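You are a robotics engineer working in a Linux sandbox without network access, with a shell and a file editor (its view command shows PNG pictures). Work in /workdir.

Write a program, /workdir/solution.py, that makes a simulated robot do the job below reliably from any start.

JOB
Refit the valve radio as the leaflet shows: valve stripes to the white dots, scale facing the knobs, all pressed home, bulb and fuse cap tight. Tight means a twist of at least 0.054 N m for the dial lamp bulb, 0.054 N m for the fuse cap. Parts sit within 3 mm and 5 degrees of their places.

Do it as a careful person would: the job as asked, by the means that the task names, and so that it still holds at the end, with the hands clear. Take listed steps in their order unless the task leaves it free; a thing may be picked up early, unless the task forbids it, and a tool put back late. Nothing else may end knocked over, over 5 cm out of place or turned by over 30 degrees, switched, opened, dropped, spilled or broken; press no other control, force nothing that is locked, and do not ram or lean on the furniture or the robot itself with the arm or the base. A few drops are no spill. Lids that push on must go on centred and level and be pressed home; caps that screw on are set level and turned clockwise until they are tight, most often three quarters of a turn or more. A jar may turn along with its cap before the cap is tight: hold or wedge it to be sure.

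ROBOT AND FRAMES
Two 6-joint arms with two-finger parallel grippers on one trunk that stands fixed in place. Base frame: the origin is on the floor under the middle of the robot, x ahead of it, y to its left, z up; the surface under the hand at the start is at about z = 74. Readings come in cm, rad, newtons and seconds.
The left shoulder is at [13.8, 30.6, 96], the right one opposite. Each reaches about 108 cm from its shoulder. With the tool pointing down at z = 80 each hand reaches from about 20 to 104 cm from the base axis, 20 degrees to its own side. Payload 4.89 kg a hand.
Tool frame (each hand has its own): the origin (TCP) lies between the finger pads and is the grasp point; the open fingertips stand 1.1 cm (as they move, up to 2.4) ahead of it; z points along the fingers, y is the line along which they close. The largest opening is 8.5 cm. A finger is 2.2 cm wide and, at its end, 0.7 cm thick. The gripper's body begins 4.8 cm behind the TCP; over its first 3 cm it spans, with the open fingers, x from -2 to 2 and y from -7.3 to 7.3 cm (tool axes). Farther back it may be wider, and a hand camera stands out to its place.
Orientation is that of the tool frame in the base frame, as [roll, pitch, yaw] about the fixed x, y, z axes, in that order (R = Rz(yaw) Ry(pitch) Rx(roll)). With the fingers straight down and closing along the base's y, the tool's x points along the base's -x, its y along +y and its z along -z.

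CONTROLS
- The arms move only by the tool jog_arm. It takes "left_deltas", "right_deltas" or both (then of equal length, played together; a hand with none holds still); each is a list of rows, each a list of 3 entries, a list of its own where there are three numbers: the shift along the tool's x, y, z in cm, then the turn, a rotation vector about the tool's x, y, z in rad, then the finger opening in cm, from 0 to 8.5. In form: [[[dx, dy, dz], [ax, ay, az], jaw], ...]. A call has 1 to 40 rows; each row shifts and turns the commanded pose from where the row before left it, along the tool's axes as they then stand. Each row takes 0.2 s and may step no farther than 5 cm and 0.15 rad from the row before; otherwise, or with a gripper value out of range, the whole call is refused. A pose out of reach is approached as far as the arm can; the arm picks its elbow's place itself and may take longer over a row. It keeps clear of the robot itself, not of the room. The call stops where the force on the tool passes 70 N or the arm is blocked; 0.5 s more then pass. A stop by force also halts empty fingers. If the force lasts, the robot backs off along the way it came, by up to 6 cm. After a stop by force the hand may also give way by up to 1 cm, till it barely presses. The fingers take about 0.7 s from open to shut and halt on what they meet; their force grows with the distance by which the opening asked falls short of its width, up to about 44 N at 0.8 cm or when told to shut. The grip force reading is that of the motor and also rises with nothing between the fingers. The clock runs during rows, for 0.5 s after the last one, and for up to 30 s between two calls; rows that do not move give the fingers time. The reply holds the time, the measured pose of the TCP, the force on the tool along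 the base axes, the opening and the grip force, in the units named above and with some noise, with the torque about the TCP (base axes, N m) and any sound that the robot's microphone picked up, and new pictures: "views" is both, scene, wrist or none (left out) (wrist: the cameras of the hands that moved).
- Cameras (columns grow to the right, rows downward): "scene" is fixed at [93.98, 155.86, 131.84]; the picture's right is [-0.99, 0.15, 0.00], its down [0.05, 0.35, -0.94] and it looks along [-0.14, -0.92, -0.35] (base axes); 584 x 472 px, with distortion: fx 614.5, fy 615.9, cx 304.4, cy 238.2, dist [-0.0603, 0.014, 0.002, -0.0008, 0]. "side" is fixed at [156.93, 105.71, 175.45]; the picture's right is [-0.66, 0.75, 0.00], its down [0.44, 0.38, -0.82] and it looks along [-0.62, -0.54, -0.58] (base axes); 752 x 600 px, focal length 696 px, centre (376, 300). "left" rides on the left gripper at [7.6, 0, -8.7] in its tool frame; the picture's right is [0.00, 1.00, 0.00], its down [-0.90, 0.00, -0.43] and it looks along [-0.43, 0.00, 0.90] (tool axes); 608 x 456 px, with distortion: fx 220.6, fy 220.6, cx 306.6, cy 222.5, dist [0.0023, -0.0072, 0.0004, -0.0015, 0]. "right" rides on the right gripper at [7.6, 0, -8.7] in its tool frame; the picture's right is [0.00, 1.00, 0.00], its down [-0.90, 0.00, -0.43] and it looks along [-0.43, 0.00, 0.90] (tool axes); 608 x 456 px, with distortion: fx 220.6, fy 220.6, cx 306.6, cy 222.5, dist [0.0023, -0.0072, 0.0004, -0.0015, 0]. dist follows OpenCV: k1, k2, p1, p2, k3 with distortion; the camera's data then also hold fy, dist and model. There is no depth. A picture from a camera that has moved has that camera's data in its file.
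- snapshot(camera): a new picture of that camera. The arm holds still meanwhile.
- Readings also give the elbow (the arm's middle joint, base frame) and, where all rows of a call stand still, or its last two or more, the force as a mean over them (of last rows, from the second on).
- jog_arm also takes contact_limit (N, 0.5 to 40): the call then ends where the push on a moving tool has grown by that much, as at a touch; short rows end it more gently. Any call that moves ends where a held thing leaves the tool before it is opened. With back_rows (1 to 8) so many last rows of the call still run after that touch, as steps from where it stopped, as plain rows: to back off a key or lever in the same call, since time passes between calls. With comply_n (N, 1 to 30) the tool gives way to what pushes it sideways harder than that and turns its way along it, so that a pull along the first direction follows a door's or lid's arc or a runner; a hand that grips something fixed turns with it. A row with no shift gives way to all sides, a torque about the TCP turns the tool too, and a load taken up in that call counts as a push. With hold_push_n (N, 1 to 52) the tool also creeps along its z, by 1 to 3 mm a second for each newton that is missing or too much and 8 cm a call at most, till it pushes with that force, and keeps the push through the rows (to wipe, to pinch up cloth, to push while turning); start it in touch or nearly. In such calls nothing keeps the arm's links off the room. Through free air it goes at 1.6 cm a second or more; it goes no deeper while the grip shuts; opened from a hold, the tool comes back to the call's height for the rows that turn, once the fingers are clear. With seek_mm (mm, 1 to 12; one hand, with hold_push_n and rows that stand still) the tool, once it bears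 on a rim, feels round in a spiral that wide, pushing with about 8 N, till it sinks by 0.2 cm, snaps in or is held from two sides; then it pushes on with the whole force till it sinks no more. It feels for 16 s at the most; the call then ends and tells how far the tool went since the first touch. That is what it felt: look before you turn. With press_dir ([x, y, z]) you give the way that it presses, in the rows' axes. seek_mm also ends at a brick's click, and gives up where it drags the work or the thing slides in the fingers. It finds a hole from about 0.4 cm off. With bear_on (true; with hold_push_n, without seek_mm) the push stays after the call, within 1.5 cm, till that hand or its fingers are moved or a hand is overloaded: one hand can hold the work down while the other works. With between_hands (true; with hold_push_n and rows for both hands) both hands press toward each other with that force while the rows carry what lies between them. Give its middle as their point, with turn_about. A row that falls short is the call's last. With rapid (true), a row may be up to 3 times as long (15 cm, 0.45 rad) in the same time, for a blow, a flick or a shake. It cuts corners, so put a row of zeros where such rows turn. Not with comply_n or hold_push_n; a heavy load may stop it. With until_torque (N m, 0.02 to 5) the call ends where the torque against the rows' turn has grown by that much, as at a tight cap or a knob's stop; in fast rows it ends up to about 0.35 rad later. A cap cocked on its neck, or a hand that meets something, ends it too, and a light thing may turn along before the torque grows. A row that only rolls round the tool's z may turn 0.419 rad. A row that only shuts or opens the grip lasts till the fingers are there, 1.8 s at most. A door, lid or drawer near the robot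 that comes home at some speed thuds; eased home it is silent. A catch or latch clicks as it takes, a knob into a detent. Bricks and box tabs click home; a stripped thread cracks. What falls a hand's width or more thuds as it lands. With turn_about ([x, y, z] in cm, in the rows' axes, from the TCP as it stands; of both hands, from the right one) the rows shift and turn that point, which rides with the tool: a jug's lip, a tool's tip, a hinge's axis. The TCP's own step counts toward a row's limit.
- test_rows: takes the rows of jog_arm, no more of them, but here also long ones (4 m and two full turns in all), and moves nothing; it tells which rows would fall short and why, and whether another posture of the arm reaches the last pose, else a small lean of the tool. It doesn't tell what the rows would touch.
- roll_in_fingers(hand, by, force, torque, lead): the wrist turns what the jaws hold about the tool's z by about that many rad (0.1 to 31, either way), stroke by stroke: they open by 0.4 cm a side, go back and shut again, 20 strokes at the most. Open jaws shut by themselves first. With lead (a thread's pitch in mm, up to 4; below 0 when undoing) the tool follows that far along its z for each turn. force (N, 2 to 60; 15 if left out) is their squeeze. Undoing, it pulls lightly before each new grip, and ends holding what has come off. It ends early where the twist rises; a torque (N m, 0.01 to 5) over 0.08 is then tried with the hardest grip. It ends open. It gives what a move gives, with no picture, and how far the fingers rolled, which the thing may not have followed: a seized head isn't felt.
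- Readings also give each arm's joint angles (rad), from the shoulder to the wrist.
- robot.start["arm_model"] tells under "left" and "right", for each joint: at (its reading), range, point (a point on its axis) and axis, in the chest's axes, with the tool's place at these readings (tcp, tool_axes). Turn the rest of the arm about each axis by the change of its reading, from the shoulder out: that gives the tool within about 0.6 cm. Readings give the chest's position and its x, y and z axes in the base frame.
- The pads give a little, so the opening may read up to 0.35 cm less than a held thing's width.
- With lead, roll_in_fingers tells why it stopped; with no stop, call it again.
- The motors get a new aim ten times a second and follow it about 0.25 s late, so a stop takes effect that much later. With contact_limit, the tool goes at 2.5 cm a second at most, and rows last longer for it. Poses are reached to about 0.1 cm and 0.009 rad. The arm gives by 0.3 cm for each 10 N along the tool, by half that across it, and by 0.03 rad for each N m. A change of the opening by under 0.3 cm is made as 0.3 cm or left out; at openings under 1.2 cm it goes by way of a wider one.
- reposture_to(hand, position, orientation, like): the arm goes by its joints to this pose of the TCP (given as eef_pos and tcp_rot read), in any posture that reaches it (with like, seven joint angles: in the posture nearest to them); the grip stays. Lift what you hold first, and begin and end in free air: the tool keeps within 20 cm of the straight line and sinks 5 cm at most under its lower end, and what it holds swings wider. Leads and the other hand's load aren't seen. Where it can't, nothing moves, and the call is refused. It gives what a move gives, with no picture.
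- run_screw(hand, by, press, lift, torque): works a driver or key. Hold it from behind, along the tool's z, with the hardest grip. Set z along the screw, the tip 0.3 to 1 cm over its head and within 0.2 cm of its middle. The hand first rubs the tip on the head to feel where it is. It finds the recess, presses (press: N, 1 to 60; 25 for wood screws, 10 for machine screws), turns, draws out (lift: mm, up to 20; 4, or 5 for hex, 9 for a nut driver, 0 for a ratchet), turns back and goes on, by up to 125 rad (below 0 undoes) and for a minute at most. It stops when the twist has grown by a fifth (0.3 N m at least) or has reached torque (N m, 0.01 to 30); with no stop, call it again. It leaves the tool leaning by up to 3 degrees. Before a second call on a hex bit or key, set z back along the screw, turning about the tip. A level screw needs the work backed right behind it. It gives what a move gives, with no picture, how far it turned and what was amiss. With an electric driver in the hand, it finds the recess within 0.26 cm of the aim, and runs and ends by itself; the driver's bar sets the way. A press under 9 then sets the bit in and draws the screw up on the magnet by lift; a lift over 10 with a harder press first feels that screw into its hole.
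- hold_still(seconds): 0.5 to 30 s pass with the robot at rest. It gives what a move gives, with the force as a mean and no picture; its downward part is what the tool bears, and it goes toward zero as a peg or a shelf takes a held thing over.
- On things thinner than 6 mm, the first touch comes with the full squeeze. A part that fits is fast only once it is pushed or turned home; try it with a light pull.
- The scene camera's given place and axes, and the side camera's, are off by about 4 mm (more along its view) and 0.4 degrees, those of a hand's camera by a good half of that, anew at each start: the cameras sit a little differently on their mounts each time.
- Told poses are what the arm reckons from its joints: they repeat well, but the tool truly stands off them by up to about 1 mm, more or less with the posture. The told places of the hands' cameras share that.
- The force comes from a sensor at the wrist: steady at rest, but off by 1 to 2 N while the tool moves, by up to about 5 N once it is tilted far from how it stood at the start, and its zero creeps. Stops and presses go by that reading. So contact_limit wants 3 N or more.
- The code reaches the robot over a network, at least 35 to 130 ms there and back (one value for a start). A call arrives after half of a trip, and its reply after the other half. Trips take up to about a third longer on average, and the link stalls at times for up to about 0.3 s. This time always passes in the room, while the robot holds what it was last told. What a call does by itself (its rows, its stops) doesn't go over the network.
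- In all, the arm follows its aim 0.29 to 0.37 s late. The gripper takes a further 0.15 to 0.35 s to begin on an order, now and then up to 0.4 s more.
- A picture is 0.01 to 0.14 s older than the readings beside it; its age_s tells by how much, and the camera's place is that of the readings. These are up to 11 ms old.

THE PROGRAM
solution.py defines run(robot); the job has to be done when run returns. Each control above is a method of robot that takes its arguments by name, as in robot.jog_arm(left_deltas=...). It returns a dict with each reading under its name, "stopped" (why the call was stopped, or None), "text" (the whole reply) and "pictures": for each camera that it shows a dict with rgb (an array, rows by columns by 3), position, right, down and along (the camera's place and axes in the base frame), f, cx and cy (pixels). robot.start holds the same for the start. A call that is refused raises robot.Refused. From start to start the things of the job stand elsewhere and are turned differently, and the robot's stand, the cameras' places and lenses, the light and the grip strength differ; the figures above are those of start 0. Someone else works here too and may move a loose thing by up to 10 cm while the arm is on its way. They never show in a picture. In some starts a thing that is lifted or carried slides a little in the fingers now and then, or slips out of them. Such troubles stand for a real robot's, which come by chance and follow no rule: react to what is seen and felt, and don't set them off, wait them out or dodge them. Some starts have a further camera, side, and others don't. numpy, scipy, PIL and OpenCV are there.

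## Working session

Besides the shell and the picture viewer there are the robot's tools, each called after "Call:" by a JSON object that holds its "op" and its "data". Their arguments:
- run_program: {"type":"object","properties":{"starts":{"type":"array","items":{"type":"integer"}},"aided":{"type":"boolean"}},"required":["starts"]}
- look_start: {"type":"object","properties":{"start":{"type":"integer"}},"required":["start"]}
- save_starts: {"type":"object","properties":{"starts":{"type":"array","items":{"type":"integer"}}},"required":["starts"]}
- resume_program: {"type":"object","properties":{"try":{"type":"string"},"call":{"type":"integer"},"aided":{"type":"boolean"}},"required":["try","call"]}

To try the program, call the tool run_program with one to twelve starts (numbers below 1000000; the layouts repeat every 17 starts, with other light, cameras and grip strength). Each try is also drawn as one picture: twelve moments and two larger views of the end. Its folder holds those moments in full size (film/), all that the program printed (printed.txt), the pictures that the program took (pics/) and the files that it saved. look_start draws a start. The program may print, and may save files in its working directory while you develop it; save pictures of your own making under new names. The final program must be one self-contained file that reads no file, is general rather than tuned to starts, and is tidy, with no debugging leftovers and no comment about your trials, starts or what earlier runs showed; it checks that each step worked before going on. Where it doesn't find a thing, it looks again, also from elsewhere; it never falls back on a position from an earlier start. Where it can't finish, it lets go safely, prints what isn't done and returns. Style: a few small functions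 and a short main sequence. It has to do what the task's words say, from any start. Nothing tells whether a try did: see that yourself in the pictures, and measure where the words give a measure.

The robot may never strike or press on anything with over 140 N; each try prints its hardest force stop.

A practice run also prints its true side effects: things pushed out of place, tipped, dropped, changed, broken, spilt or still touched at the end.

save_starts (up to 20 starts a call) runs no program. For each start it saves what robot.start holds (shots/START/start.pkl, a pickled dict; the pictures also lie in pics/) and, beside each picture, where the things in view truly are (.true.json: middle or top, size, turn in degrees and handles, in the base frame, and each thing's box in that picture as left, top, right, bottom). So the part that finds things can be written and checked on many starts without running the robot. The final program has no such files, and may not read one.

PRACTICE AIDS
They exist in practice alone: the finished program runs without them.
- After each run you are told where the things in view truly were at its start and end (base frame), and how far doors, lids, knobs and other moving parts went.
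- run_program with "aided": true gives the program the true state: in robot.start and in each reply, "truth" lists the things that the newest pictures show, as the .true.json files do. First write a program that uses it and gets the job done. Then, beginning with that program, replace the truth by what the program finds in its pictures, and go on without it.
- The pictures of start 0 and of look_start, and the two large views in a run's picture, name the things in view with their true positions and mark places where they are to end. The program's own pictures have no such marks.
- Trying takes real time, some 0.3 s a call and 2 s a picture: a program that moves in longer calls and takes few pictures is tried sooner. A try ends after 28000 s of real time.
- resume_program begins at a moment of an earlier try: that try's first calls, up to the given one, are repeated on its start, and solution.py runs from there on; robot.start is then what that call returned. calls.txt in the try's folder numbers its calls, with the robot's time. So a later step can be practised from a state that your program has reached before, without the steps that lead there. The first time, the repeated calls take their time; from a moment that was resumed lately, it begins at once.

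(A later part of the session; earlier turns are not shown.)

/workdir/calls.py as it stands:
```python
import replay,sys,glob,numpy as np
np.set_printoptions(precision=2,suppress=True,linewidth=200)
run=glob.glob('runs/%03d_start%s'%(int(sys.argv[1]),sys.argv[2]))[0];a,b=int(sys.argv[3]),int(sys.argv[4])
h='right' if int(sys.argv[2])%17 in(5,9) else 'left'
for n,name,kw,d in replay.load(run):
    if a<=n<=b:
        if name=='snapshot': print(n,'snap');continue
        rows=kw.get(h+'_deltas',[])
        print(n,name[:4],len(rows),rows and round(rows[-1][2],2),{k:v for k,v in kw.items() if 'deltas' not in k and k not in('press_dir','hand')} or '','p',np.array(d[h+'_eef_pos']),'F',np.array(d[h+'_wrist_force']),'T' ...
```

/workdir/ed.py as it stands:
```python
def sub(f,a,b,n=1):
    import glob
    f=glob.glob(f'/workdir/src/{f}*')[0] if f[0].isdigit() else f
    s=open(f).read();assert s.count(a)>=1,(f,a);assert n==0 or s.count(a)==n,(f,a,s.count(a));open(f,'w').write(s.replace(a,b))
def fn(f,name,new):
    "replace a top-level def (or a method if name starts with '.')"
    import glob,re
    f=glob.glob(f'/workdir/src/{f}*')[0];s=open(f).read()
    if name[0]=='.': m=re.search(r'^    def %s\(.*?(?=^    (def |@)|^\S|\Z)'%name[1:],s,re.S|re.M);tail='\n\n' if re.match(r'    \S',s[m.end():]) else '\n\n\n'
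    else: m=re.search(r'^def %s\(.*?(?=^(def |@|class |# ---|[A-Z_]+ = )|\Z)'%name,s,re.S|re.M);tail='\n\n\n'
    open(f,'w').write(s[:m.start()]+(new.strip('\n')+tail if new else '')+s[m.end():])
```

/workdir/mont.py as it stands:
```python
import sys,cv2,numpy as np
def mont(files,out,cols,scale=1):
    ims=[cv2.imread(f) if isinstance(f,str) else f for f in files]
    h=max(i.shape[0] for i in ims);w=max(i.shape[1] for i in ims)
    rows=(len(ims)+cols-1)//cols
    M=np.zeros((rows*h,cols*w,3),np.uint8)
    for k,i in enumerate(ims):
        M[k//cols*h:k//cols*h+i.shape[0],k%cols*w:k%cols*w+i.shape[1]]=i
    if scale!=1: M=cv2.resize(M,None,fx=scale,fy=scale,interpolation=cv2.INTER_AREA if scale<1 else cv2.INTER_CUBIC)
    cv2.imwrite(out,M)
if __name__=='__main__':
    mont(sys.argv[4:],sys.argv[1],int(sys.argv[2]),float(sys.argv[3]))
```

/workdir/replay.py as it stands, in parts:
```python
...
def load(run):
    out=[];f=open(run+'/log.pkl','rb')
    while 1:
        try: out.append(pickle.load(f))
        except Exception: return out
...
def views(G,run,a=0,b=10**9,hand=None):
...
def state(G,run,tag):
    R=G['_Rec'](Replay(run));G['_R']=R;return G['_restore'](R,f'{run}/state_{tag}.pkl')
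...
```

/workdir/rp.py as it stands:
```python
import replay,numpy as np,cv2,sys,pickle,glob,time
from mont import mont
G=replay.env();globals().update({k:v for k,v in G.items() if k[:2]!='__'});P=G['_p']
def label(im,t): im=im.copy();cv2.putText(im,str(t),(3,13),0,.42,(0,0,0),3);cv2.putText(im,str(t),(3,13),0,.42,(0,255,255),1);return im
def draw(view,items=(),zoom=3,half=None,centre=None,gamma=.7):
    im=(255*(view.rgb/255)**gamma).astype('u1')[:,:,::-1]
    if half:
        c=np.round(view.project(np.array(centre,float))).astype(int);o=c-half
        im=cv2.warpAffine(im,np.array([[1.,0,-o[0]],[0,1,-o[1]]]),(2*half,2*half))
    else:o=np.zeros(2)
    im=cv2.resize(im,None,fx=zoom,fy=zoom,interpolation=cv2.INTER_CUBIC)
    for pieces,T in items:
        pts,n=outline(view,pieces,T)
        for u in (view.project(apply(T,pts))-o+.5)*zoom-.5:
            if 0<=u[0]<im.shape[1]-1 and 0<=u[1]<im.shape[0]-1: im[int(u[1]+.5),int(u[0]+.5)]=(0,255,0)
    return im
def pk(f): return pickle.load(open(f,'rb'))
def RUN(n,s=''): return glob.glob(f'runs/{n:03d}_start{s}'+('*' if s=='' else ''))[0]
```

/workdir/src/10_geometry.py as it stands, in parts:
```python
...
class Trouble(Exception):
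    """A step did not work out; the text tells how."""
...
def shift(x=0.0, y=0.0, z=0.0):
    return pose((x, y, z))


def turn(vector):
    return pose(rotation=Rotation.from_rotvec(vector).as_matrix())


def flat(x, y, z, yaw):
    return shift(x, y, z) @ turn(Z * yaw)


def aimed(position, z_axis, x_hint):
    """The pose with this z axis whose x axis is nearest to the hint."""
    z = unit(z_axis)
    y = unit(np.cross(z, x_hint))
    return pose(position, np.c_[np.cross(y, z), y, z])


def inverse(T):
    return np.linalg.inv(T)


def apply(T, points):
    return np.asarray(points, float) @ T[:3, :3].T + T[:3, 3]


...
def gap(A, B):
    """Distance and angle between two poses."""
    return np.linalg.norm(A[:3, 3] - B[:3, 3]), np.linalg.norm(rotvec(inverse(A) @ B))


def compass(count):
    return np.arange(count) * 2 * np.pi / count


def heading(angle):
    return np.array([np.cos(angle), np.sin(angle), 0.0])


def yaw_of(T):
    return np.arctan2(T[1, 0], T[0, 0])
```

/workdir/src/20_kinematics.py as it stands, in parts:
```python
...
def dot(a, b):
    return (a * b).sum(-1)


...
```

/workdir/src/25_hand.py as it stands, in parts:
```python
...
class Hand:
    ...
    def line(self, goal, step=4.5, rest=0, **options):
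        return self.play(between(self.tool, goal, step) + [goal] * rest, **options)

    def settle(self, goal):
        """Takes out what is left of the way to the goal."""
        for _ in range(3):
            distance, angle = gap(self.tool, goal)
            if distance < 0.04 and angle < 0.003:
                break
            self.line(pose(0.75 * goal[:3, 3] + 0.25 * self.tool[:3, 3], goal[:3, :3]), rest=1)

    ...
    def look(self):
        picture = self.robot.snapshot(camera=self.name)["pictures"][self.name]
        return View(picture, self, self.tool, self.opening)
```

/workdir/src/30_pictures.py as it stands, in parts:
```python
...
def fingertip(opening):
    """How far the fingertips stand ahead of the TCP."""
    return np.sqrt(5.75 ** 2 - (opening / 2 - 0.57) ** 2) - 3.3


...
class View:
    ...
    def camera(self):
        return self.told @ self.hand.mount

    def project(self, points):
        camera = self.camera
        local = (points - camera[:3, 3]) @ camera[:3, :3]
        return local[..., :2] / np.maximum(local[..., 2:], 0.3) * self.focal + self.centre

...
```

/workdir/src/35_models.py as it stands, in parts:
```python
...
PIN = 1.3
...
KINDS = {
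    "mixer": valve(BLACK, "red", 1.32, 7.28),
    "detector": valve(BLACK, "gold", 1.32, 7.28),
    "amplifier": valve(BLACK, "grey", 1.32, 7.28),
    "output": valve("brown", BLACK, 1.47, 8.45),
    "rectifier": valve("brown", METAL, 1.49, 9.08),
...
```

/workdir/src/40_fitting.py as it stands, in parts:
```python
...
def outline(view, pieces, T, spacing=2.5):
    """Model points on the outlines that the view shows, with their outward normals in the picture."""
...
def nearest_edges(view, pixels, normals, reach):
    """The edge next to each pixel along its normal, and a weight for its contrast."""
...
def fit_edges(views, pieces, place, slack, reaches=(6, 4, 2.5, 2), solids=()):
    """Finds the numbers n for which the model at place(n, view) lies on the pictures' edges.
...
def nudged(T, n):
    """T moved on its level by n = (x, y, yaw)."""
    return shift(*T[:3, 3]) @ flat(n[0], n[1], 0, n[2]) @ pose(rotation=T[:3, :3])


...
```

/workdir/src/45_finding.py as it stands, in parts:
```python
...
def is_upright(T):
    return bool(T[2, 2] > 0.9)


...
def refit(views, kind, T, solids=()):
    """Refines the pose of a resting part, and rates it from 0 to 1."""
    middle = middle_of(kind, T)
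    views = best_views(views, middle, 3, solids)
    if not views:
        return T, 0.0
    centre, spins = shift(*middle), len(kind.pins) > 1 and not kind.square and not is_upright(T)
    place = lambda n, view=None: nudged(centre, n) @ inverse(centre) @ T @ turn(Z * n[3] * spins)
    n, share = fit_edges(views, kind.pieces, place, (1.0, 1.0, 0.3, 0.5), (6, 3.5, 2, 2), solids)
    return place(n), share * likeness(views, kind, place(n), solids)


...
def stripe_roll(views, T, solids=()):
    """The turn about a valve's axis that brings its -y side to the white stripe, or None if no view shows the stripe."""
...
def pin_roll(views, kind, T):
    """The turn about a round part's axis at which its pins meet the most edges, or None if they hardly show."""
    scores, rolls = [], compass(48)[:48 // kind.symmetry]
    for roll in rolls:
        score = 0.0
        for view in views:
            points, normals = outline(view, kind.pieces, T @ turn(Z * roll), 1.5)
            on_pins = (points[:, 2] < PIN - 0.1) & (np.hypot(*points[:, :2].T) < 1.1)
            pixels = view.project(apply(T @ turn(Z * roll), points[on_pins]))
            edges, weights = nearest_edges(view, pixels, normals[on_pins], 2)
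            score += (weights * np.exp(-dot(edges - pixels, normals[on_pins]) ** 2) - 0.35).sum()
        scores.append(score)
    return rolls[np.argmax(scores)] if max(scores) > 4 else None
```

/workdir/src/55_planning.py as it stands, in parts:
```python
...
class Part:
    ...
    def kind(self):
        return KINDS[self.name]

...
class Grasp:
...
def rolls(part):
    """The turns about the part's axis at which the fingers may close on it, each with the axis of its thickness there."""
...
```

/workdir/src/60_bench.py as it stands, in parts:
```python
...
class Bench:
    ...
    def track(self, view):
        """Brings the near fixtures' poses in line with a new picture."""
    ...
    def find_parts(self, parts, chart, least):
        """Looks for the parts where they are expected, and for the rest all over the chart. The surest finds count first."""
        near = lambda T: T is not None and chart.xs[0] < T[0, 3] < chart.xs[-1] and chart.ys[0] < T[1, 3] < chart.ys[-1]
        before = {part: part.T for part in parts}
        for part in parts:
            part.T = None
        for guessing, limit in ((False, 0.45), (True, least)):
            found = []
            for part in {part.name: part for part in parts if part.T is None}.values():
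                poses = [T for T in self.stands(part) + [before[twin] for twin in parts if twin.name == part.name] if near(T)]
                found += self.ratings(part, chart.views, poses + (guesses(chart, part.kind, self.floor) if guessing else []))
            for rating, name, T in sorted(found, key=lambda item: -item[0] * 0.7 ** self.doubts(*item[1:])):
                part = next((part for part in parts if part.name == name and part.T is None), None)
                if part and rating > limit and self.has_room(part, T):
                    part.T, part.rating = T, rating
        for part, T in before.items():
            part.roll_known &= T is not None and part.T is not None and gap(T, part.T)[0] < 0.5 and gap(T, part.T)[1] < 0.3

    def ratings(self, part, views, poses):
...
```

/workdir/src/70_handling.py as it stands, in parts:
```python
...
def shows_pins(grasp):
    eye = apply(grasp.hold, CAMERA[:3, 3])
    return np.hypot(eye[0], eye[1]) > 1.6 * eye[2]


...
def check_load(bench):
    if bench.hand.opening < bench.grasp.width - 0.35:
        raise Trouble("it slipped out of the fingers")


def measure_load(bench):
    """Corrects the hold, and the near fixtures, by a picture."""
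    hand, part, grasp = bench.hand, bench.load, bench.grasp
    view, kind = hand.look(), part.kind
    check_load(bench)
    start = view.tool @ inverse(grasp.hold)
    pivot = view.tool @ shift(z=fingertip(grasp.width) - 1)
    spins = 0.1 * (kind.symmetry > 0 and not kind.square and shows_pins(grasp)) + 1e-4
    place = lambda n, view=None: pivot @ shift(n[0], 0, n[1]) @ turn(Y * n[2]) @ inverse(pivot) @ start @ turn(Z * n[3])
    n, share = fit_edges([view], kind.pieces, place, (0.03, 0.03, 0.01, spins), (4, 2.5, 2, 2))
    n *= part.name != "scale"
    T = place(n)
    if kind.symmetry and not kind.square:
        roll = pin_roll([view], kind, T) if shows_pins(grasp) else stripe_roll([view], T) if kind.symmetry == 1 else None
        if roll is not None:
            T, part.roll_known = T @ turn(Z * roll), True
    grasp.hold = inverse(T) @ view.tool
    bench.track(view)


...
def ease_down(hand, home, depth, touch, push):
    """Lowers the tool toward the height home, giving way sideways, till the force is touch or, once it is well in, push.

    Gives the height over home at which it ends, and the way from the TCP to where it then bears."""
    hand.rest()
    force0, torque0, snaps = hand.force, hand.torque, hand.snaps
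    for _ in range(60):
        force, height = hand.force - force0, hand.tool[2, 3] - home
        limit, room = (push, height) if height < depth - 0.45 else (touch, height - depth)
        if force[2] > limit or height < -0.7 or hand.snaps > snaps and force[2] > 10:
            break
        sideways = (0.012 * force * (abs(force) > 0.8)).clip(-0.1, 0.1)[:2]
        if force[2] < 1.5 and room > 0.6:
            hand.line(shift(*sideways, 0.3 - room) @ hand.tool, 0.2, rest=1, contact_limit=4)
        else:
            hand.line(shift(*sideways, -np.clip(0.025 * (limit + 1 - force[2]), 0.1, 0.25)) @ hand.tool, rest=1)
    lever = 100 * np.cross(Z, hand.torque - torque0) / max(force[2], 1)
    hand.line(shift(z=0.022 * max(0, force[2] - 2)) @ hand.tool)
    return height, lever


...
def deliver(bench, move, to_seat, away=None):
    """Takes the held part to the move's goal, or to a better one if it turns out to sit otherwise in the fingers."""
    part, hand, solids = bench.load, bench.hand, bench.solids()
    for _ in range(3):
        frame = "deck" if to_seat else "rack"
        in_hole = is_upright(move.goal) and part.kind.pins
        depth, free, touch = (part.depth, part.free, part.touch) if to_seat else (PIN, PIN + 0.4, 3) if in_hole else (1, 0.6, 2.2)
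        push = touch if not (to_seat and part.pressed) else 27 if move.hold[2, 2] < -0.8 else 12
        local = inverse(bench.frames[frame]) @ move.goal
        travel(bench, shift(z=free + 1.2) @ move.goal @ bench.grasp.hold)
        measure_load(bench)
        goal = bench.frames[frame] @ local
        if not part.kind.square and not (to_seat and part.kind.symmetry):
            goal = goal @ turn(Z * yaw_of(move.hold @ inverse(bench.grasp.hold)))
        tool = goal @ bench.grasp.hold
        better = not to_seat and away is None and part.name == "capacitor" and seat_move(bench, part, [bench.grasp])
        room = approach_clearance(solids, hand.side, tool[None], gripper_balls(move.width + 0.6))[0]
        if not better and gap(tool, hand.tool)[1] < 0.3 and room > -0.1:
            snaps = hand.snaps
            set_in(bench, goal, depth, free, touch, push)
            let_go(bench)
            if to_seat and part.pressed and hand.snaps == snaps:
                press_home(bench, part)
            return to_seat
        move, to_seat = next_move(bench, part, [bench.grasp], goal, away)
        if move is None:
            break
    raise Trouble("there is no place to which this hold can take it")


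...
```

```bash
cd /workdir && python calls.py 27 9 320 346; python - <<'E'
import replay,numpy as np
for run,a,b in (('runs/027_start12',341,445),('runs/027_start9',260,556)):
    print(run)
    for n,name,kw,d in replay.load(run):
        if a<=n<=b and name=='snapshot':
            t=[t for t in d.get('truth',[]) if 'capac' in t['name']]
            print(n,[(x['centre'],x['yaw'],x['tilt']) for x in t])
E
```

```text
320 jog_ 7 1.86  p [ 52.33 -55.36  82.88] F [-0.9 -1.5 -0.8] T [0.22, -0.11, -0.06] o 3.04 37.8 
321 jog_ 26 1.86  p [ 66.58 -37.97  87.1 ] F [-6.5  1.3  1.8] T [-0.14, -0.87, 0.23] o 3.04 37.6 
322 snap
323 jog_ 2 1.86  p [ 66.59 -37.99  85.89] F [-6.8  1.5  2.2] T [-0.15, -0.93, 0.24] o 3.04 37.5 
324 jog_ 2 1.86  p [ 66.59 -38.    85.87] F [-5.9  2.   2.3] T [-0.19, -0.87, 0.31] o 3.04 37.8 
325 jog_ 2 1.86  p [ 66.55 -38.02  85.91] F [-5.5  1.6  2.1] T [-0.16, -0.83, 0.27] o 3.04 37.8 
326 jog_ 2 1.86  p [ 66.56 -38.03  85.9 ] F [-5.1  1.7  1.4] T [-0.17, -0.71, 0.28] o 3.04 37.7 
327 hold 0 [] {'seconds': 0.5} p [ 66.55 -38.03  85.89] F [-4.9  1.8  1.3] T [-0.18, -0.68, 0.3] o 3.04 37.6 
328 jog_ 2 1.86  p [ 66.54 -38.03  85.7 ] F [-6.1  1.2  1.8] T [-0.14, -0.83, 0.23] o 3.04 37.4 
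329 jog_ 2 1.86  p [ 66.55 -38.04  85.48] F [-5.7  1.7  1.9] T [-0.17, -0.8, 0.29] o 3.04 37.5 
330 jog_ 2 1.86  p [ 66.57 -38.05  85.38] F [-5.2  0.8  6.8] T [-0.17, -0.71, 0.16] o 3.04 38.3 
331 jog_ 2 1.86  p [ 66.59 -38.05  85.37] F [-5.8  1.2 10.5] T [-0.17, -0.62, 0.19] o 3.04 37.2 
332 jog_ 2 1.86  p [ 66.6  -38.07  85.33] F [-6.   0.7 12.7] T [-0.19, -0.58, 0.15] o 3.04 37.6 
333 jog_ 1 1.86  p [ 66.57 -38.06  85.34] F [-4.4 -0.2  7.9] T [-0.25, -0.7, 0.18] o 3.04 38.3 
334 jog_ 2 1.86  p [ 66.6  -38.09  85.75] F [-6.3  1.9  1.8] T [-0.18, -0.84, 0.29] o 3.04 38.4 
335 jog_ 2 1.86  p [ 66.73 -37.92  85.94] F [-6.   2.4  1.6] T [-0.21, -0.8, 0.36] o 3.04 37.8 
336 jog_ 2 1.86  p [ 66.74 -37.91  85.92] F [-6.   1.8  2. ] T [-0.18, -0.85, 0.28] o 3.04 37.8 
337 jog_ 2 1.86  p [ 66.78 -37.98  85.91] F [-5.3  1.7  2.2] T [-0.17, -0.81, 0.27] o 3.04 37.5 
338 jog_ 2 1.86  p [ 66.79 -37.99  85.89] F [-5.4  1.6  1.7] T [-0.16, -0.76, 0.24] o 3.04 37.5 
339 hold 0 [] {'seconds': 0.5} p [ 66.79 -37.99  85.9 ] F [-5.7  1.8  1.6] T [-0.17, -0.77, 0.27] o 3.04 37.8 
340 jog_ 2 1.86  p [ 66.8  -37.99  85.69] F [-5.2  2.2  2.1] T [-0.2, -0.79, 0.34] o 3.04 38.7 
341 jog_ 2 1.86  p [ 66.79 -38.    85.53] F [-5.5  2.2  7. ] T [-0.22, -0.76, 0.34] o 3.04 37.8 
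342 jog_ 2 1.86  p [ 66.79 -37.99  85.53] F [-5.6  2.   8.4] T [-0.21, -0.72, 0.3] o 3.04 37.2 
343 jog_ 2 1.86  p [ 66.8  -37.99  85.53] F [-4.8  1.9 14.7] T [-0.25, -0.69, 0.3] o 3.04 38.0 
344 jog_ 1 1.86  p [ 66.79 -37.99  85.53] F [-5.7  2.   6.3] T [-0.24, -0.77, 0.34] o 3.04 37.7 
345 jog_ 1 1.86  p [ 66.8  -38.    85.78] F [-6.2  2.4  2. ] T [-0.21, -0.85, 0.33] o 3.04 37.6 
346 jog_ 2 1.86  p [ 66.55 -37.78  85.87] F [-6.   1.9  1.3] T [-0.17, -0.75, 0.3] o 3.04 37.3 
runs/027_start12
343 [([87.7, 57.3, 78.6], -45.0, 0)]
345 [([87.7, 57.3, 78.6], -45.0, 0)]
347 [([87.7, 57.3, 78.6], -45.0, 0)]
357 [([87.7, 57.3, 78.7], -45.0, 0)]
360 [([88.5, 47.7, 81.6], -108.0, 0)]
384 [([88.6, 47.6, 78.6], -108.0, 0)]
386 [([88.6, 47.6, 78.6], -108.0, 0)]
388 [([88.6, 47.6, 78.6], -108.0, 0)]
398 [([88.6, 47.6, 78.7], -108.0, 0)]
401 [([88.5, 47.6, 81.7], -102.0, 0)]
426 [([88.6, 47.6, 78.6], -102.0, 0)]
428 [([88.6, 47.6, 78.6], -102.0, 0)]
430 [([88.6, 47.6, 78.6], -102.0, 0)]
440 [([88.6, 47.6, 78.6], -102.0, 0)]
443 [([80.4, 28.4, 83.8], 154.0, 0)]
runs/027_start9
262 [([91.1, -42.8, 75.5], -117.0, 90)]
264 [([91.1, -42.8, 75.5], -117.0, 90)]
271 [([90.6, -43.4, 75.5], 153.0, 90)]
273 [([90.6, -43.4, 75.5], 153.0, 90)]
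275 [([90.6, -43.4, 75.5], 153.0, 90)]
285 [([90.6, -43.4, 75.5], 153.0, 90)]
288 [([52.1, -52.0, 77.3], -179.0, 89)]
305 [([52.2, -52.0, 75.6], -177.0, 90)]
307 [([52.2, -52.0, 75.6], -177.0, 90)]
309 [([52.2, -52.0, 75.6], -177.0, 90)]
319 [([52.2, -52.0, 75.5], -177.0, 90)]
322 [([65.1, -38.0, 83.7], 7.0, 0)]
513 [([96.1, -41.6, 81.5], 123.0, 1)]
538 [([96.3, -41.6, 78.6], 124.0, 0)]
540 [([96.3, -41.6, 78.6], 124.0, 0)]
542 [([96.3, -41.6, 78.6], 124.0, 0)]
552 [([96.3, -41.6, 78.6], 124.0, 0)]
555 [([65.1, -38.0, 83.6], 162.0, 1)]
```

```bash
cd /workdir && cat > b1.py <<'E'
from rp import *
run=RUN(27,12);b=replay.state(G,run,'04')
V=replay.views(G,run,341,760,b.hand);L={n:d for n,_,_,d in replay.load(run)}
ims=[]
for n in (360,401,690,731):
    v=V[n];t=[t for t in L[n]['truth'] if 'capac' in t['name']][0]
    k=KINDS['capacitor'];T=flat(t['centre'][0],t['centre'][1],t['centre'][2]-k.height/2,np.radians(t['yaw']+90))
    ims.append(label(draw(v,[],6,50,apply(T,Z*1.5),.6),n));ims.append(label(draw(v,[(k.pieces,T)],6,50,apply(T,Z*1.5),.6),n))
    print(n,apply(inverse(T),v.camera[:3,3]))
mont(ims,'v/a.png',4)
E
python b1.py
```

```text
360 [-11.38  -0.71   6.59]
401 [-11.45   0.57   6.55]
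690 [ 7.39 -8.76  6.51]Traceback (most recent call last):
  File "/workdir/b1.py", line 6, in <module>
    v=V[n];t=[t for t in L[n]['truth'] if 'capac' in t['name']][0]
      ~^^^
KeyError: 731
```

View /workdir/v/a.png

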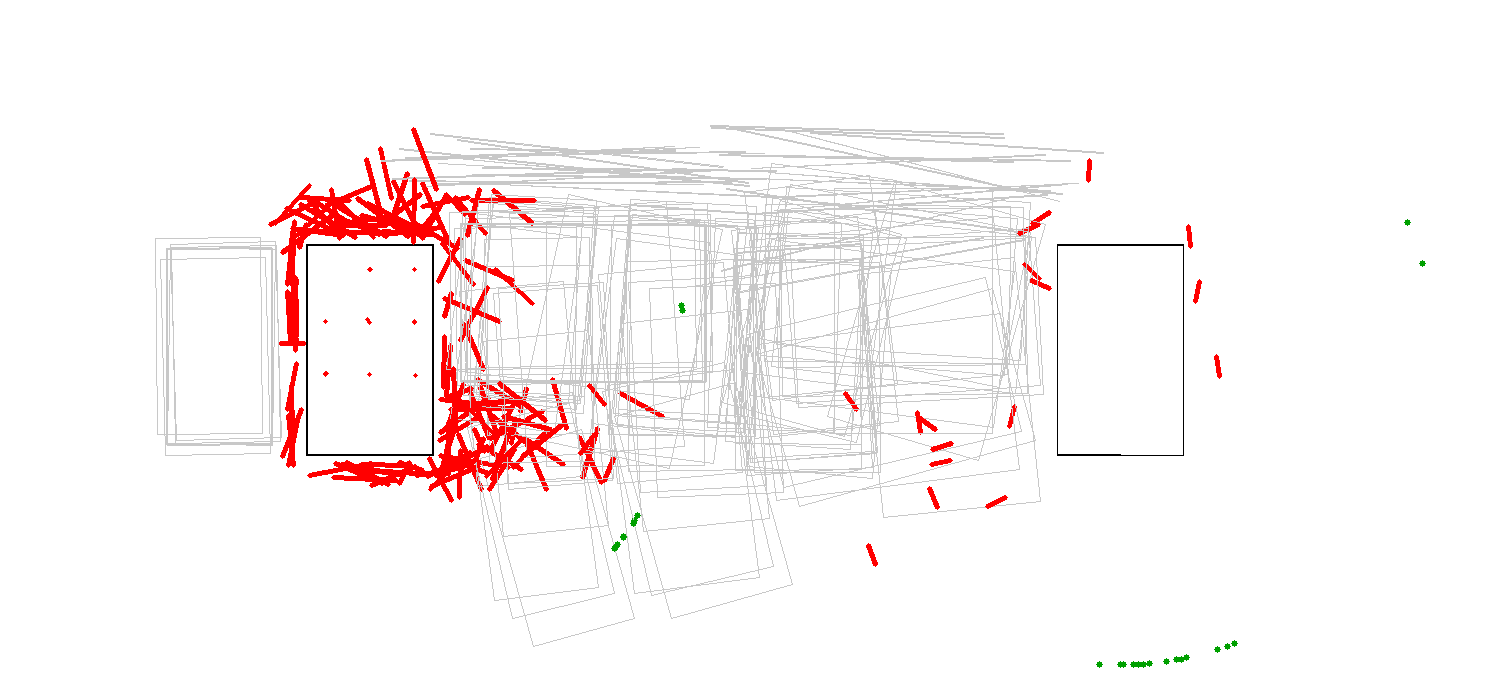

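```bash
cd /workdir && sed -i 's/(360,401,690,731)/(360,401,690,732)/' b1.py && python b1.py
```

```text
360 [-11.38  -0.71   6.59]
401 [-11.45   0.57   6.55]
690 [ 7.39 -8.76  6.51]
732 [ 6.4  -9.48  6.56]
```

View /workdir/v/a.png

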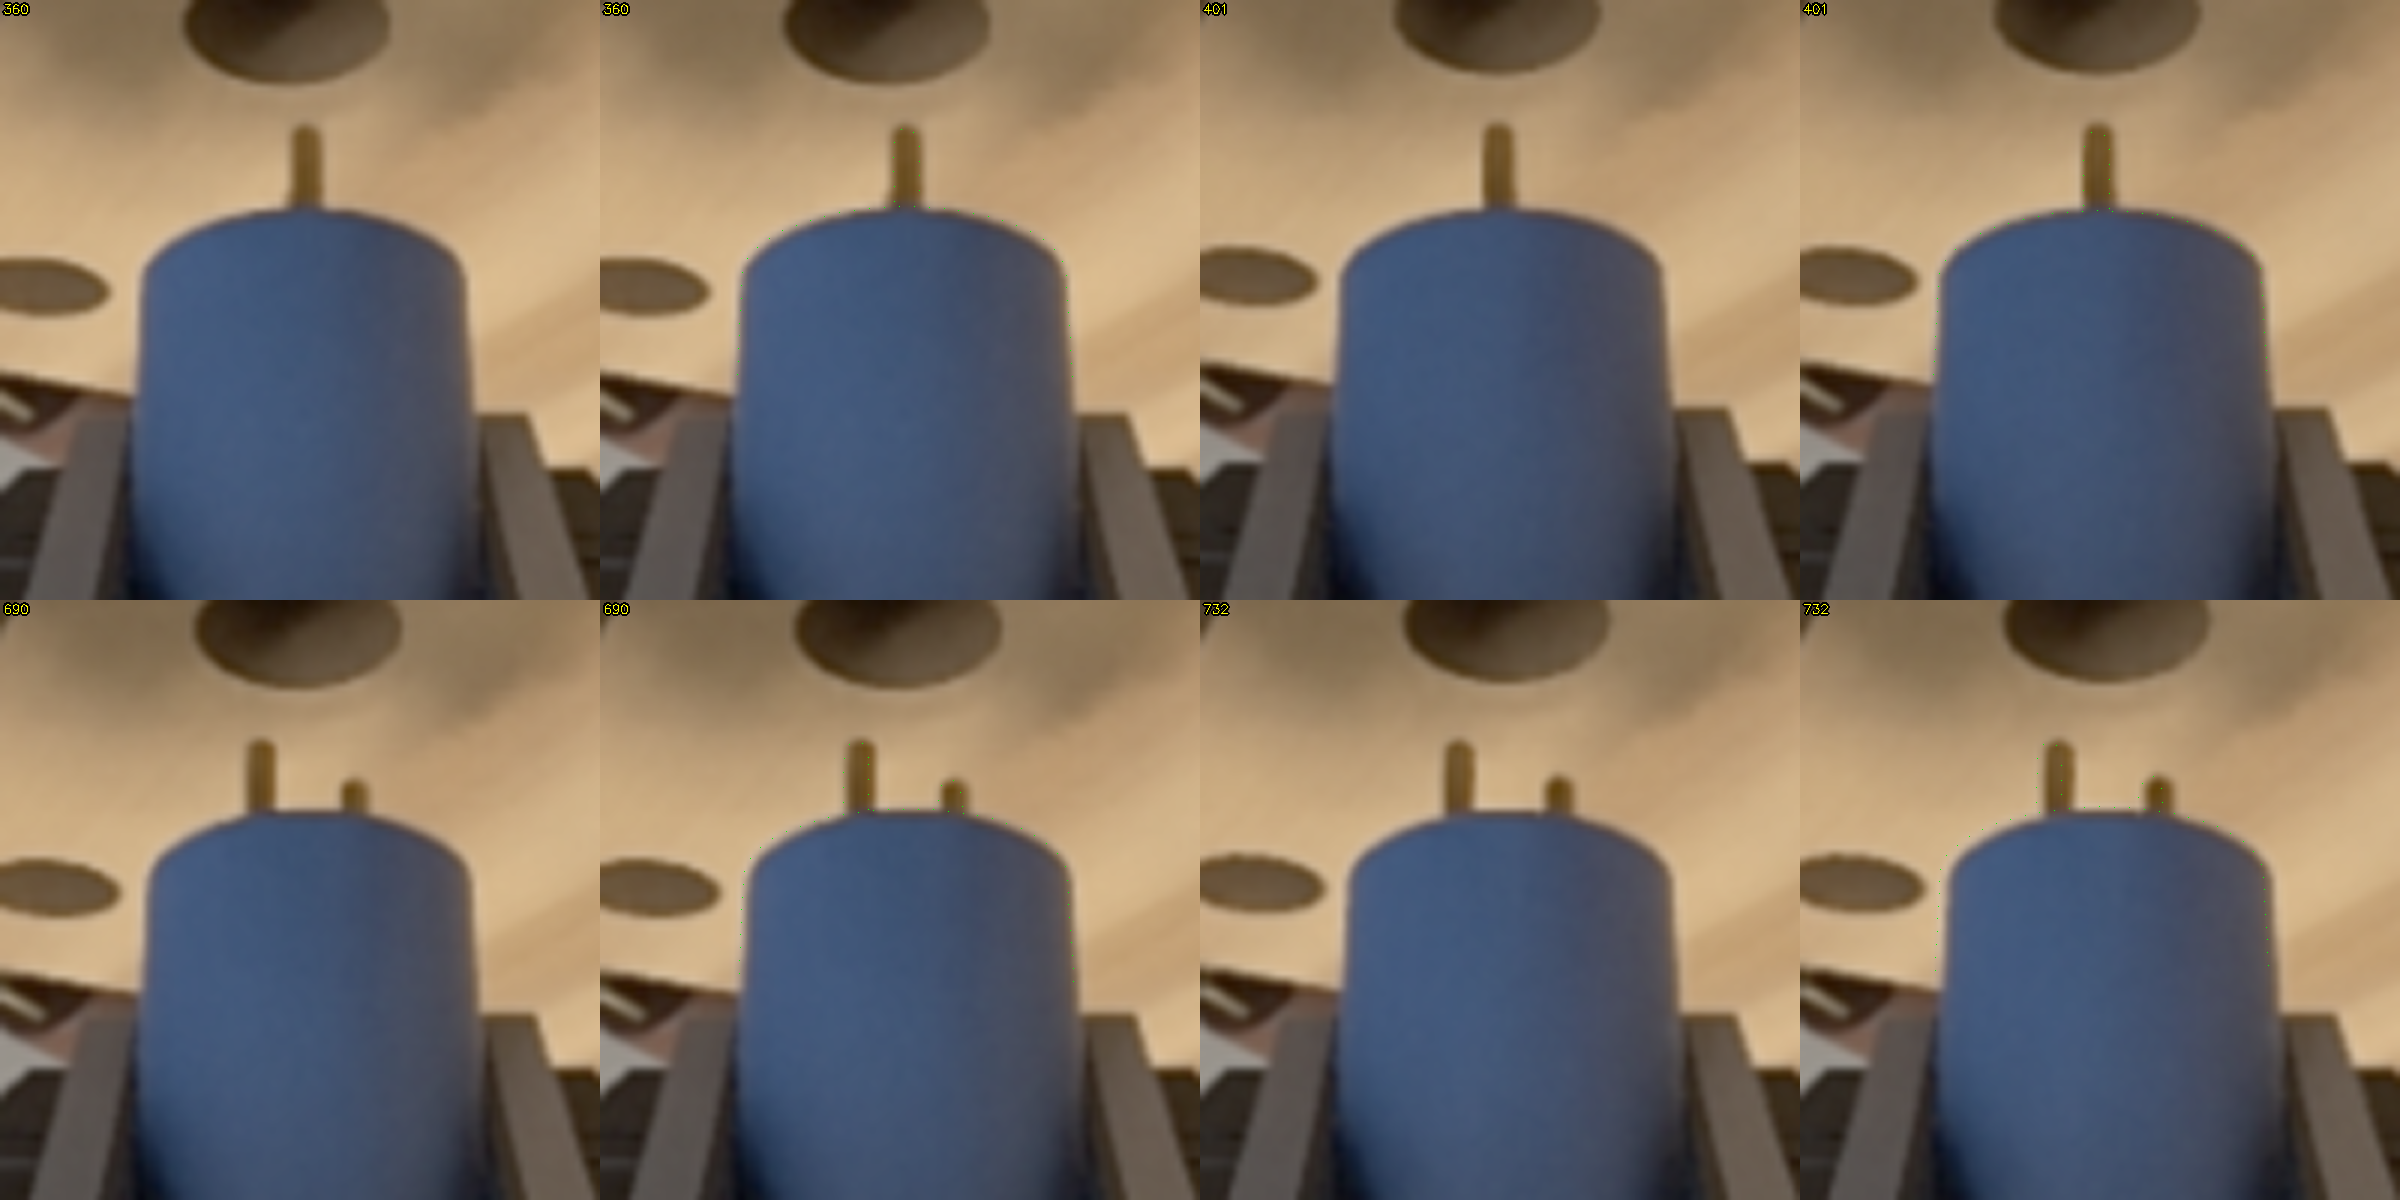

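```bash
cd /workdir && cp -r src bak/src_1500 && cat > e1.py <<'E'
from ed import *
sub('45','''    n, share = fit_edges(views, kind.pieces, place, (1.0, 1.0, 0.3, 0.5), (6, 3.5, 2, 2), solids)''',
'''    turns = kind.square or not is_upright(T)
    n, share = fit_edges(views, kind.pieces, place, (1.0, 1.0, 0.3 if turns else 1e-4, 0.5), (6, 3.5, 2, 2), solids)''')
sub('45','''    return rolls[np.argmax(scores)] if max(scores) > 4 else None''',
'''    if max(scores) < 1.5:
        return None
    roll = rolls[np.argmax(scores)]
    return roll + fit_edges(views, kind.pieces, lambda n, view: T @ flat(n[0], n[1], 0, roll + n[2]), (0.05, 0.05, 0.2), (2.5, 2, 2))[0][2]''')
sub('60','''            part.roll_known &= T is not None and part.T is not None and gap(T, part.T)[0] < 0.5 and gap(T, part.T)[1] < 0.3
''','''            part.roll_known &= T is not None and part.T is not None and is_upright(T) and gap(T, part.T)[0] < 0.5
            if part.roll_known and not part.kind.square:
                part.T = part.T @ turn(Z * yaw_of(inverse(part.T) @ T))
''')
sub('70','''    spins = 0.1 * (kind.symmetry > 0 and not kind.square and shows_pins(grasp)) + 1e-4
    place = lambda n, view=None: pivot @ shift(n[0], 0, n[1]) @ turn(Y * n[2]) @ inverse(pivot) @ start @ turn(Z * n[3])
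    n, share = fit_edges([view], kind.pieces, place, (0.03, 0.03, 0.01, spins), (4, 2.5, 2, 2))
''','''    place = lambda n, view=None: pivot @ shift(n[0], 0, n[1]) @ turn(Y * n[2]) @ inverse(pivot) @ start
    n, share = fit_edges([view], kind.pieces, place, (0.03, 0.03, 0.01), (4, 2.5, 2, 2))
''')
E
python e1.py; cat > b2.py <<'E'
from rp import *
run=RUN(27,12);b=replay.state(G,run,'04')
V=replay.views(G,run,341,2000,b.hand);L={n:d for n,_,_,d in replay.load(run)}
k=KINDS['capacitor']
for n,v in V.items():
    t=[t for t in L[n]['truth'] if 'capac' in t['name']]
    if not t or v.opening>3.3 or t[0]['centre'][2]<80: continue
    t=t[0];c=np.array(t['centre'],float);c-=v.tool[:3,1]*((c-v.tool[:3,3])@v.tool[:3,1])
    T=flat(c[0],c[1],c[2]-k.height/2,np.radians(t['yaw']+90))
    out=[]
    for r0 in (0.3,1.0,2.0):
        r=pin_roll([v],k,T@turn(Z*r0));out.append(None if r is None else round((np.degrees(r+r0)+90)%180-90,1))
    print(n,apply(inverse(T),v.camera[:3,3]),out)
E
python b2.py
```

```text
360 [-11.39  -0.66   6.59] [np.float64(-1.3), np.float64(-1.1), np.float64(-1.3)]
401 [-11.45   0.62   6.55] [np.float64(-1.8), np.float64(-0.4), np.float64(-1.8)]
443 [-0.45 -7.25 13.94] [None, None, None]
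649 [-0.7  -7.31 14.01] [None, None, None]
690 [ 7.36 -8.79  6.51] [np.float64(-3.1), np.float64(-1.7), np.float64(-3.1)]
732 [ 6.41 -9.47  6.56] [np.float64(-2.3), np.float64(-2.2), np.float64(-2.3)]
769 [-0.16 -7.52 13.96] [None, None, None]
970 [-0.24 -7.37 14.02] [None, None, None]
1011 [-5.8  -9.88  6.73] [np.float64(1.9), np.float64(1.9), np.float64(1.9)]
1051 [-5.91 -9.88  6.5 ] [np.float64(-69.2), np.float64(-67.7), np.float64(-69.0)]
1090 [-6.34 -9.57  6.67] [np.float64(1.2), np.float64(3.3), np.float64(1.2)]
1132 [-6.31 -9.53  6.6 ] [np.float64(0.6), np.float64(0.0), np.float64(-0.6)]
1171 [-5.87 -9.81  6.59] [np.float64(1.0), np.float64(0.6), np.float64(-1.0)]
1212 [ -5.39 -10.05   6.66] [np.float64(2.2), np.float64(1.1), np.float64(2.1)]
1253 [-7.08 -8.99  6.64] [np.float64(0.2), np.float64(0.3), np.float64(0.2)]
1293 [ -4.73 -10.35   6.56] [None, np.float64(-56.5), None]
```

```bash
cd /workdir && cat > b1.py <<'E'
from rp import *
run=RUN(27,12);b=replay.state(G,run,'04')
V=replay.views(G,run,1000,1300,b.hand);L={n:d for n,_,_,d in replay.load(run)}
ims=[]
for n in (1011,1051,1212,1293):
    v=V[n];t=[t for t in L[n]['truth'] if 'capac' in t['name']][0]
    c=np.array(t['centre'],float);c-=v.tool[:3,1]*((c-v.tool[:3,3])@v.tool[:3,1])
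    k=KINDS['capacitor'];T=flat(c[0],c[1],c[2]-k.height/2,np.radians(t['yaw']+90))
    im=draw(v,[(k.pieces,T)],6,36,apply(T,Z*1.5),.6);m=(im==(0,255,0)).all(-1);im[cv2.dilate(m.astype('u1'),np.ones((3,3)))>0]=(0,255,0)
    ims.append(label(im,n));print(t)
mont(ims,'v/a.png',4)
E
python b1.py
```

```text
{'name': 'smoothing capacitor', 'centre': [88.5, 47.6, 81.4], 'size': [3.1, 3.1, 7.1], 'yaw': -165.0, 'tilt': 0, 'foot_top_z': [77.9, 85.0]}
{'name': 'smoothing capacitor', 'centre': [88.6, 47.6, 81.7], 'size': [3.1, 3.1, 7.1], 'yaw': -164.0, 'tilt': 1, 'foot_top_z': [78.1, 85.2]}
{'name': 'smoothing capacitor', 'centre': [88.5, 47.6, 81.5], 'size': [3.1, 3.1, 7.1], 'yaw': -167.0, 'tilt': 0, 'foot_top_z': [77.9, 85.0]}
{'name': 'smoothing capacitor', 'centre': [88.5, 47.6, 81.5], 'size': [3.1, 3.1, 7.1], 'yaw': -170.0, 'tilt': 1, 'foot_top_z': [77.9, 85.1]}
```

View /workdir/v/a.png

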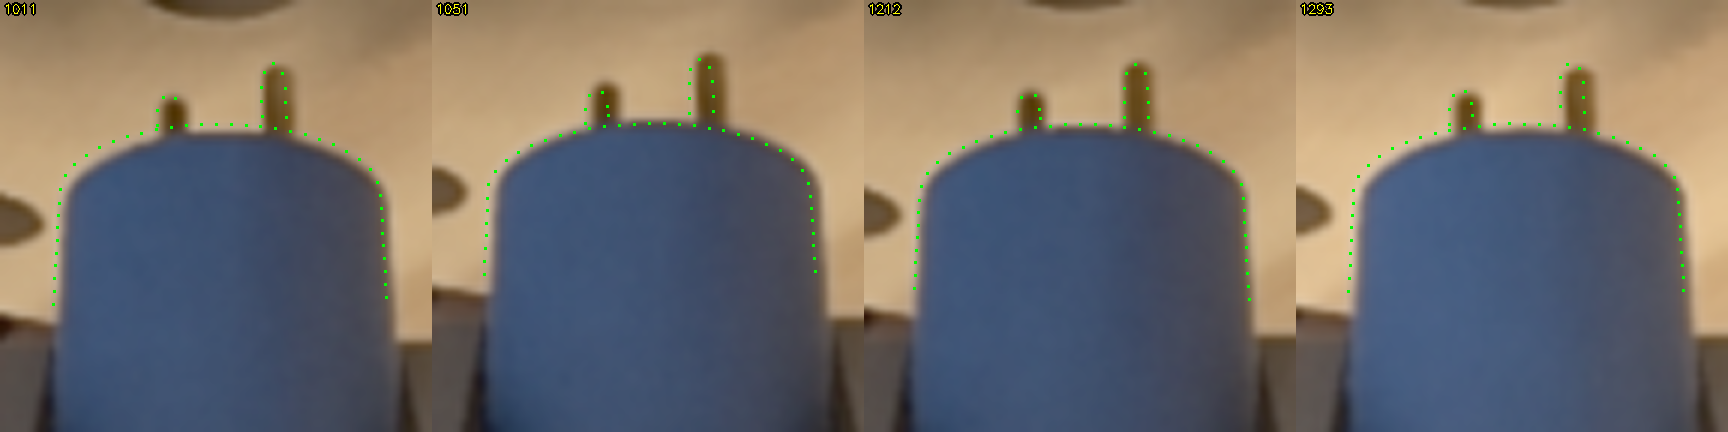

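```bash
cd /workdir && cat > e1.py <<'E'
from ed import *
fn('70','measure_load','''
def held_pose(view, kind, grasp):
    """The pose of the held part that the picture bears out."""
    start = view.tool @ inverse(grasp.hold)
    pivot = aimed(apply(view.tool, Z * (fingertip(grasp.width) - 1)), start[:3, 2], view.tool[:3, 1])
    place = lambda n, view=None: pivot @ shift(*n[:3]) @ turn((n[3], n[4], 0)) @ inverse(pivot) @ start
    return place(fit_edges([view], kind.pieces, place, (0.01, 0.03, 0.03, 0.01, 0.005), (4, 2.5, 2, 2))[0])


def measure_load(bench):
    """Corrects the hold, and the near fixtures, by a picture."""
    hand, part, grasp = bench.hand, bench.load, bench.grasp
    view, kind = hand.look(), part.kind
    check_load(bench)
    if part.name != "scale":
        T = held_pose(view, kind, grasp)
        if kind.symmetry and not kind.square:
            roll = pin_roll([view], kind, T) if shows_pins(grasp) else stripe_roll([view], T) if kind.symmetry == 1 else None
            if roll is not None:
                T, part.roll_known = T @ turn(Z * roll), True
        grasp.hold = inverse(T) @ view.tool
    bench.track(view)
''')
sub('70','''        limit, room = (push, height) if height < depth - 0.45 else (touch, height - depth)
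''','''        limit = np.interp(depth - height, (0.05, 0.15, 0.45), (touch, max(touch, min(push, 18)), push))
        room = height if height < depth - 0.45 else height - depth
''')
sub('70',"27 if move.hold[2, 2] < -0.8 else 12","27 if move.hold[2, 2] < -0.8 else 18")
fn('70','set_in','''
def probes(kind):
    """Offsets (x, y, roll) to try in turn where a part does not find its place at once."""
    ring = lambda radius, count: [(*radius * heading(angle + radius)[:2], 0) for angle in compass(count)]
    twists = lambda angle: [(0, 0, angle), (0, 0, -angle)] * (kind.symmetry > 0 and not kind.square)
    return twists(0.15) + ring(0.2, 6) + twists(0.33) + ring(0.38, 8)


def set_in(bench, goal, depth, free, touch, push):
    """Feels the held part into the place at goal. Where it lands on a rim, it tries away from a caught end, or round about."""
    hand, offset, around = bench.hand, np.zeros(3), probes(bench.load.kind)
    for _ in range(len(around) + 1):
        tool = nudged(goal, offset) @ bench.grasp.hold
        hand.line(shift(z=free) @ tool, 1.5, rest=1)
        hand.settle(shift(z=free) @ tool)
        height, lever = ease_down(hand, tool[2, 3], depth, touch, push)
        check_load(bench)
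        if -0.5 < height < (depth - 0.45 if push > touch else 0.35):
            return
        hand.line(shift(z=free - height) @ hand.tool, 0.5)
        if height < depth - 0.45 or not around:
            break
        end = lever @ goal[:3, 0] if bench.load.kind.half[0] > 5 else 0
        offset = offset - 0.14 * np.sign(end) * goal[:3, 0] if abs(end) > 5 else np.array(around.pop(0))
    raise Trouble("it did not go in")
''')
E
python e1.py; cat > b2.py <<'E'
from rp import *
run=RUN(27,12);b=replay.state(G,run,'04')
V=replay.views(G,run,341,2000,b.hand);L={n:d for n,_,_,d in replay.load(run)}
k=KINDS['capacitor']
for n,v in V.items():
    t=[t for t in L[n]['truth'] if 'capac' in t['name']]
    if not t or v.opening>3.3 or t[0]['centre'][2]<80: continue
    t=t[0];c=np.array(t['centre'],float);c-=v.tool[:3,1]*((c-v.tool[:3,3])@v.tool[:3,1])
    T=flat(c[0],c[1],c[2]-k.height/2,np.radians(t['yaw']+90))
    out=[]
    for r0 in (0.3,1.0,2.0):
        T1=held_pose(v,k,Grasp(inverse(T@turn(Z*r0))@v.tool,3.05,0,0,0))
        r=pin_roll([v],k,T1);out.append(None if r is None else float(round((np.degrees(r+r0)+90)%180-90,1)))
    print(n,apply(inverse(T),v.camera[:3,3]),out,T1[:3,3]-T[:3,3],T1[:2,2]*57,t['tilt'])
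E
python b2.py
```

```text
360 [-11.39  -0.66   6.59] [-1.0, -0.6, -0.8] [ 0.06  0.01 -0.  ] [-0.38 -0.17] 0
401 [-11.45   0.62   6.55] [-1.1, 1.0, 0.5] [ 0.05  0.02 -0.03] [-0.5  -0.23] 0
443 [-0.45 -7.25 13.94] [None, None, None] [ 0.05 -0.02 -0.03] [-0.7   0.28] 0
649 [-0.7  -7.31 14.01] [None, None, None] [ 0.    0.01 -0.01] [-0.07 -0.08] 0
690 [ 7.36 -8.79  6.51] [-1.0, -0.8, -0.6] [ 0.07  0.02 -0.01] [-0.54 -0.23] 1
732 [ 6.41 -9.47  6.56] [-2.6, -4.4, -2.5] [0.05 0.01 0.01] [-0.28 -0.2 ] 1
769 [-0.16 -7.52 13.96] [None, None, None] [ 0.01  0.02 -0.03] [-0.3   0.02] 0
970 [-0.24 -7.37 14.02] [None, None, None] [-0.    0.   -0.02] [-0.21  0.01] 1
1011 [-5.8  -9.88  6.73] [1.8, 0.4, -0.2] [0.05 0.03 0.04] [-0.15 -0.37] 0
1051 [-5.91 -9.88  6.5 ] [-68.6, -67.4, -1.6] [ 0.02  0.04 -0.02] [-0.28 -0.43] 1
1090 [-6.34 -9.57  6.67] [1.4, 5.0, 1.3] [ 0.05  0.01 -0.01] [-0.43 -0.19] 0
1132 [-6.31 -9.53  6.6 ] [1.0, 0.4, 0.9] [ 0.07  0.03 -0.01] [-0.52 -0.35] 1
1171 [-5.87 -9.81  6.59] [1.7, -1.3, 0.3] [0.04 0.01 0.04] [-0.04 -0.19] 0
1212 [ -5.39 -10.05   6.66] [2.1, 1.4, 2.3] [ 0.07 -0.   -0.  ] [-0.49 -0.04] 0
1253 [-7.08 -8.99  6.64] [1.0, 0.4, 0.9] [0.03 0.03 0.02] [-0.12 -0.32] 0
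1293 [ -4.73 -10.35   6.56] [-1.2, -1.1, -1.1] [0.05 0.01 0.03] [-0.15 -0.16] 1
```

```bash
cd /workdir && cat > e1.py <<'E'
from ed import *
fn('45','pin_roll','''
def pin_edges(views, kind, T):
    """How much more of the pins' outline lies on edges than chance would have it."""
    score = 0.0
    for view in views:
        points, normals = outline(view, kind.pieces, T, 1.5)
        on_pins = (points[:, 2] < PIN - 0.1) & (np.hypot(*points[:, :2].T) < 1.1)
        pixels = view.project(apply(T, points[on_pins]))
        edges, weights = nearest_edges(view, pixels, normals[on_pins], 2)
        score += (weights * np.exp(-dot(edges - pixels, normals[on_pins]) ** 2) - 0.35).sum()
    return score


def pin_roll(views, kind, T):
    """The turn about a round part's axis at which its pins meet the most edges, or None if they hardly show."""
    found = []
    for roll in compass(24)[:24 // kind.symmetry]:
        place = lambda n, view=None: T @ flat(n[0], n[1], 0, roll + n[2])
        n = fit_edges(views, kind.pieces[:1] + kind.pieces[-len(kind.pins):], place, (0.05, 0.05, 0.2), (3, 2))[0]
        found.append((pin_edges(views, kind, place(n)), roll + n[2]))
    score, roll = max(found)
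    return roll if score > 2 else None
''')
E
python e1.py; time python b2.py
```

```text
360 [-11.39  -0.66   6.59] [-0.3, -0.6, -0.8] [ 0.06  0.01 -0.  ] [-0.38 -0.17] 0
401 [-11.45   0.62   6.55] [0.8, 0.9, -0.5] [ 0.05  0.02 -0.03] [-0.5  -0.23] 0
443 [-0.45 -7.25 13.94] [None, None, None] [ 0.05 -0.02 -0.03] [-0.7   0.28] 0
649 [-0.7  -7.31 14.01] [None, None, None] [ 0.    0.01 -0.01] [-0.07 -0.08] 0
690 [ 7.36 -8.79  6.51] [-0.3, -1.0, -0.5] [ 0.07  0.02 -0.01] [-0.54 -0.23] 1
732 [ 6.41 -9.47  6.56] [0.7, -2.7, -2.5] [0.05 0.01 0.01] [-0.28 -0.2 ] 1
769 [-0.16 -7.52 13.96] [None, None, None] [ 0.01  0.02 -0.03] [-0.3   0.02] 0
970 [-0.24 -7.37 14.02] [None, None, None] [-0.    0.   -0.02] [-0.21  0.01] 1
1011 [-5.8  -9.88  6.73] [1.8, -1.4, -1.8] [0.05 0.03 0.04] [-0.15 -0.37] 0
1051 [-5.91 -9.88  6.5 ] [0.5, -0.5, -1.2] [ 0.02  0.04 -0.02] [-0.28 -0.43] 1
1090 [-6.34 -9.57  6.67] [0.7, 0.9, -0.7] [ 0.05  0.01 -0.01] [-0.43 -0.19] 0
1132 [-6.31 -9.53  6.6 ] [0.9, 0.3, 3.5] [ 0.07  0.03 -0.01] [-0.52 -0.35] 1
1171 [-5.87 -9.81  6.59] [1.6, -0.8, 2.5] [0.04 0.01 0.04] [-0.04 -0.19] 0
1212 [ -5.39 -10.05   6.66] [1.6, 1.5, 0.9] [ 0.07 -0.   -0.  ] [-0.49 -0.04] 0
1253 [-7.08 -8.99  6.64] [1.1, 0.7, 2.1] [0.03 0.03 0.02] [-0.12 -0.32] 0
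1293 [ -4.73 -10.35   6.56] [2.1, 1.7, -1.3] [0.05 0.01 0.03] [-0.15 -0.16] 1
real	0m4.354s
user	0m4.412s
sys	0m0.336s
```

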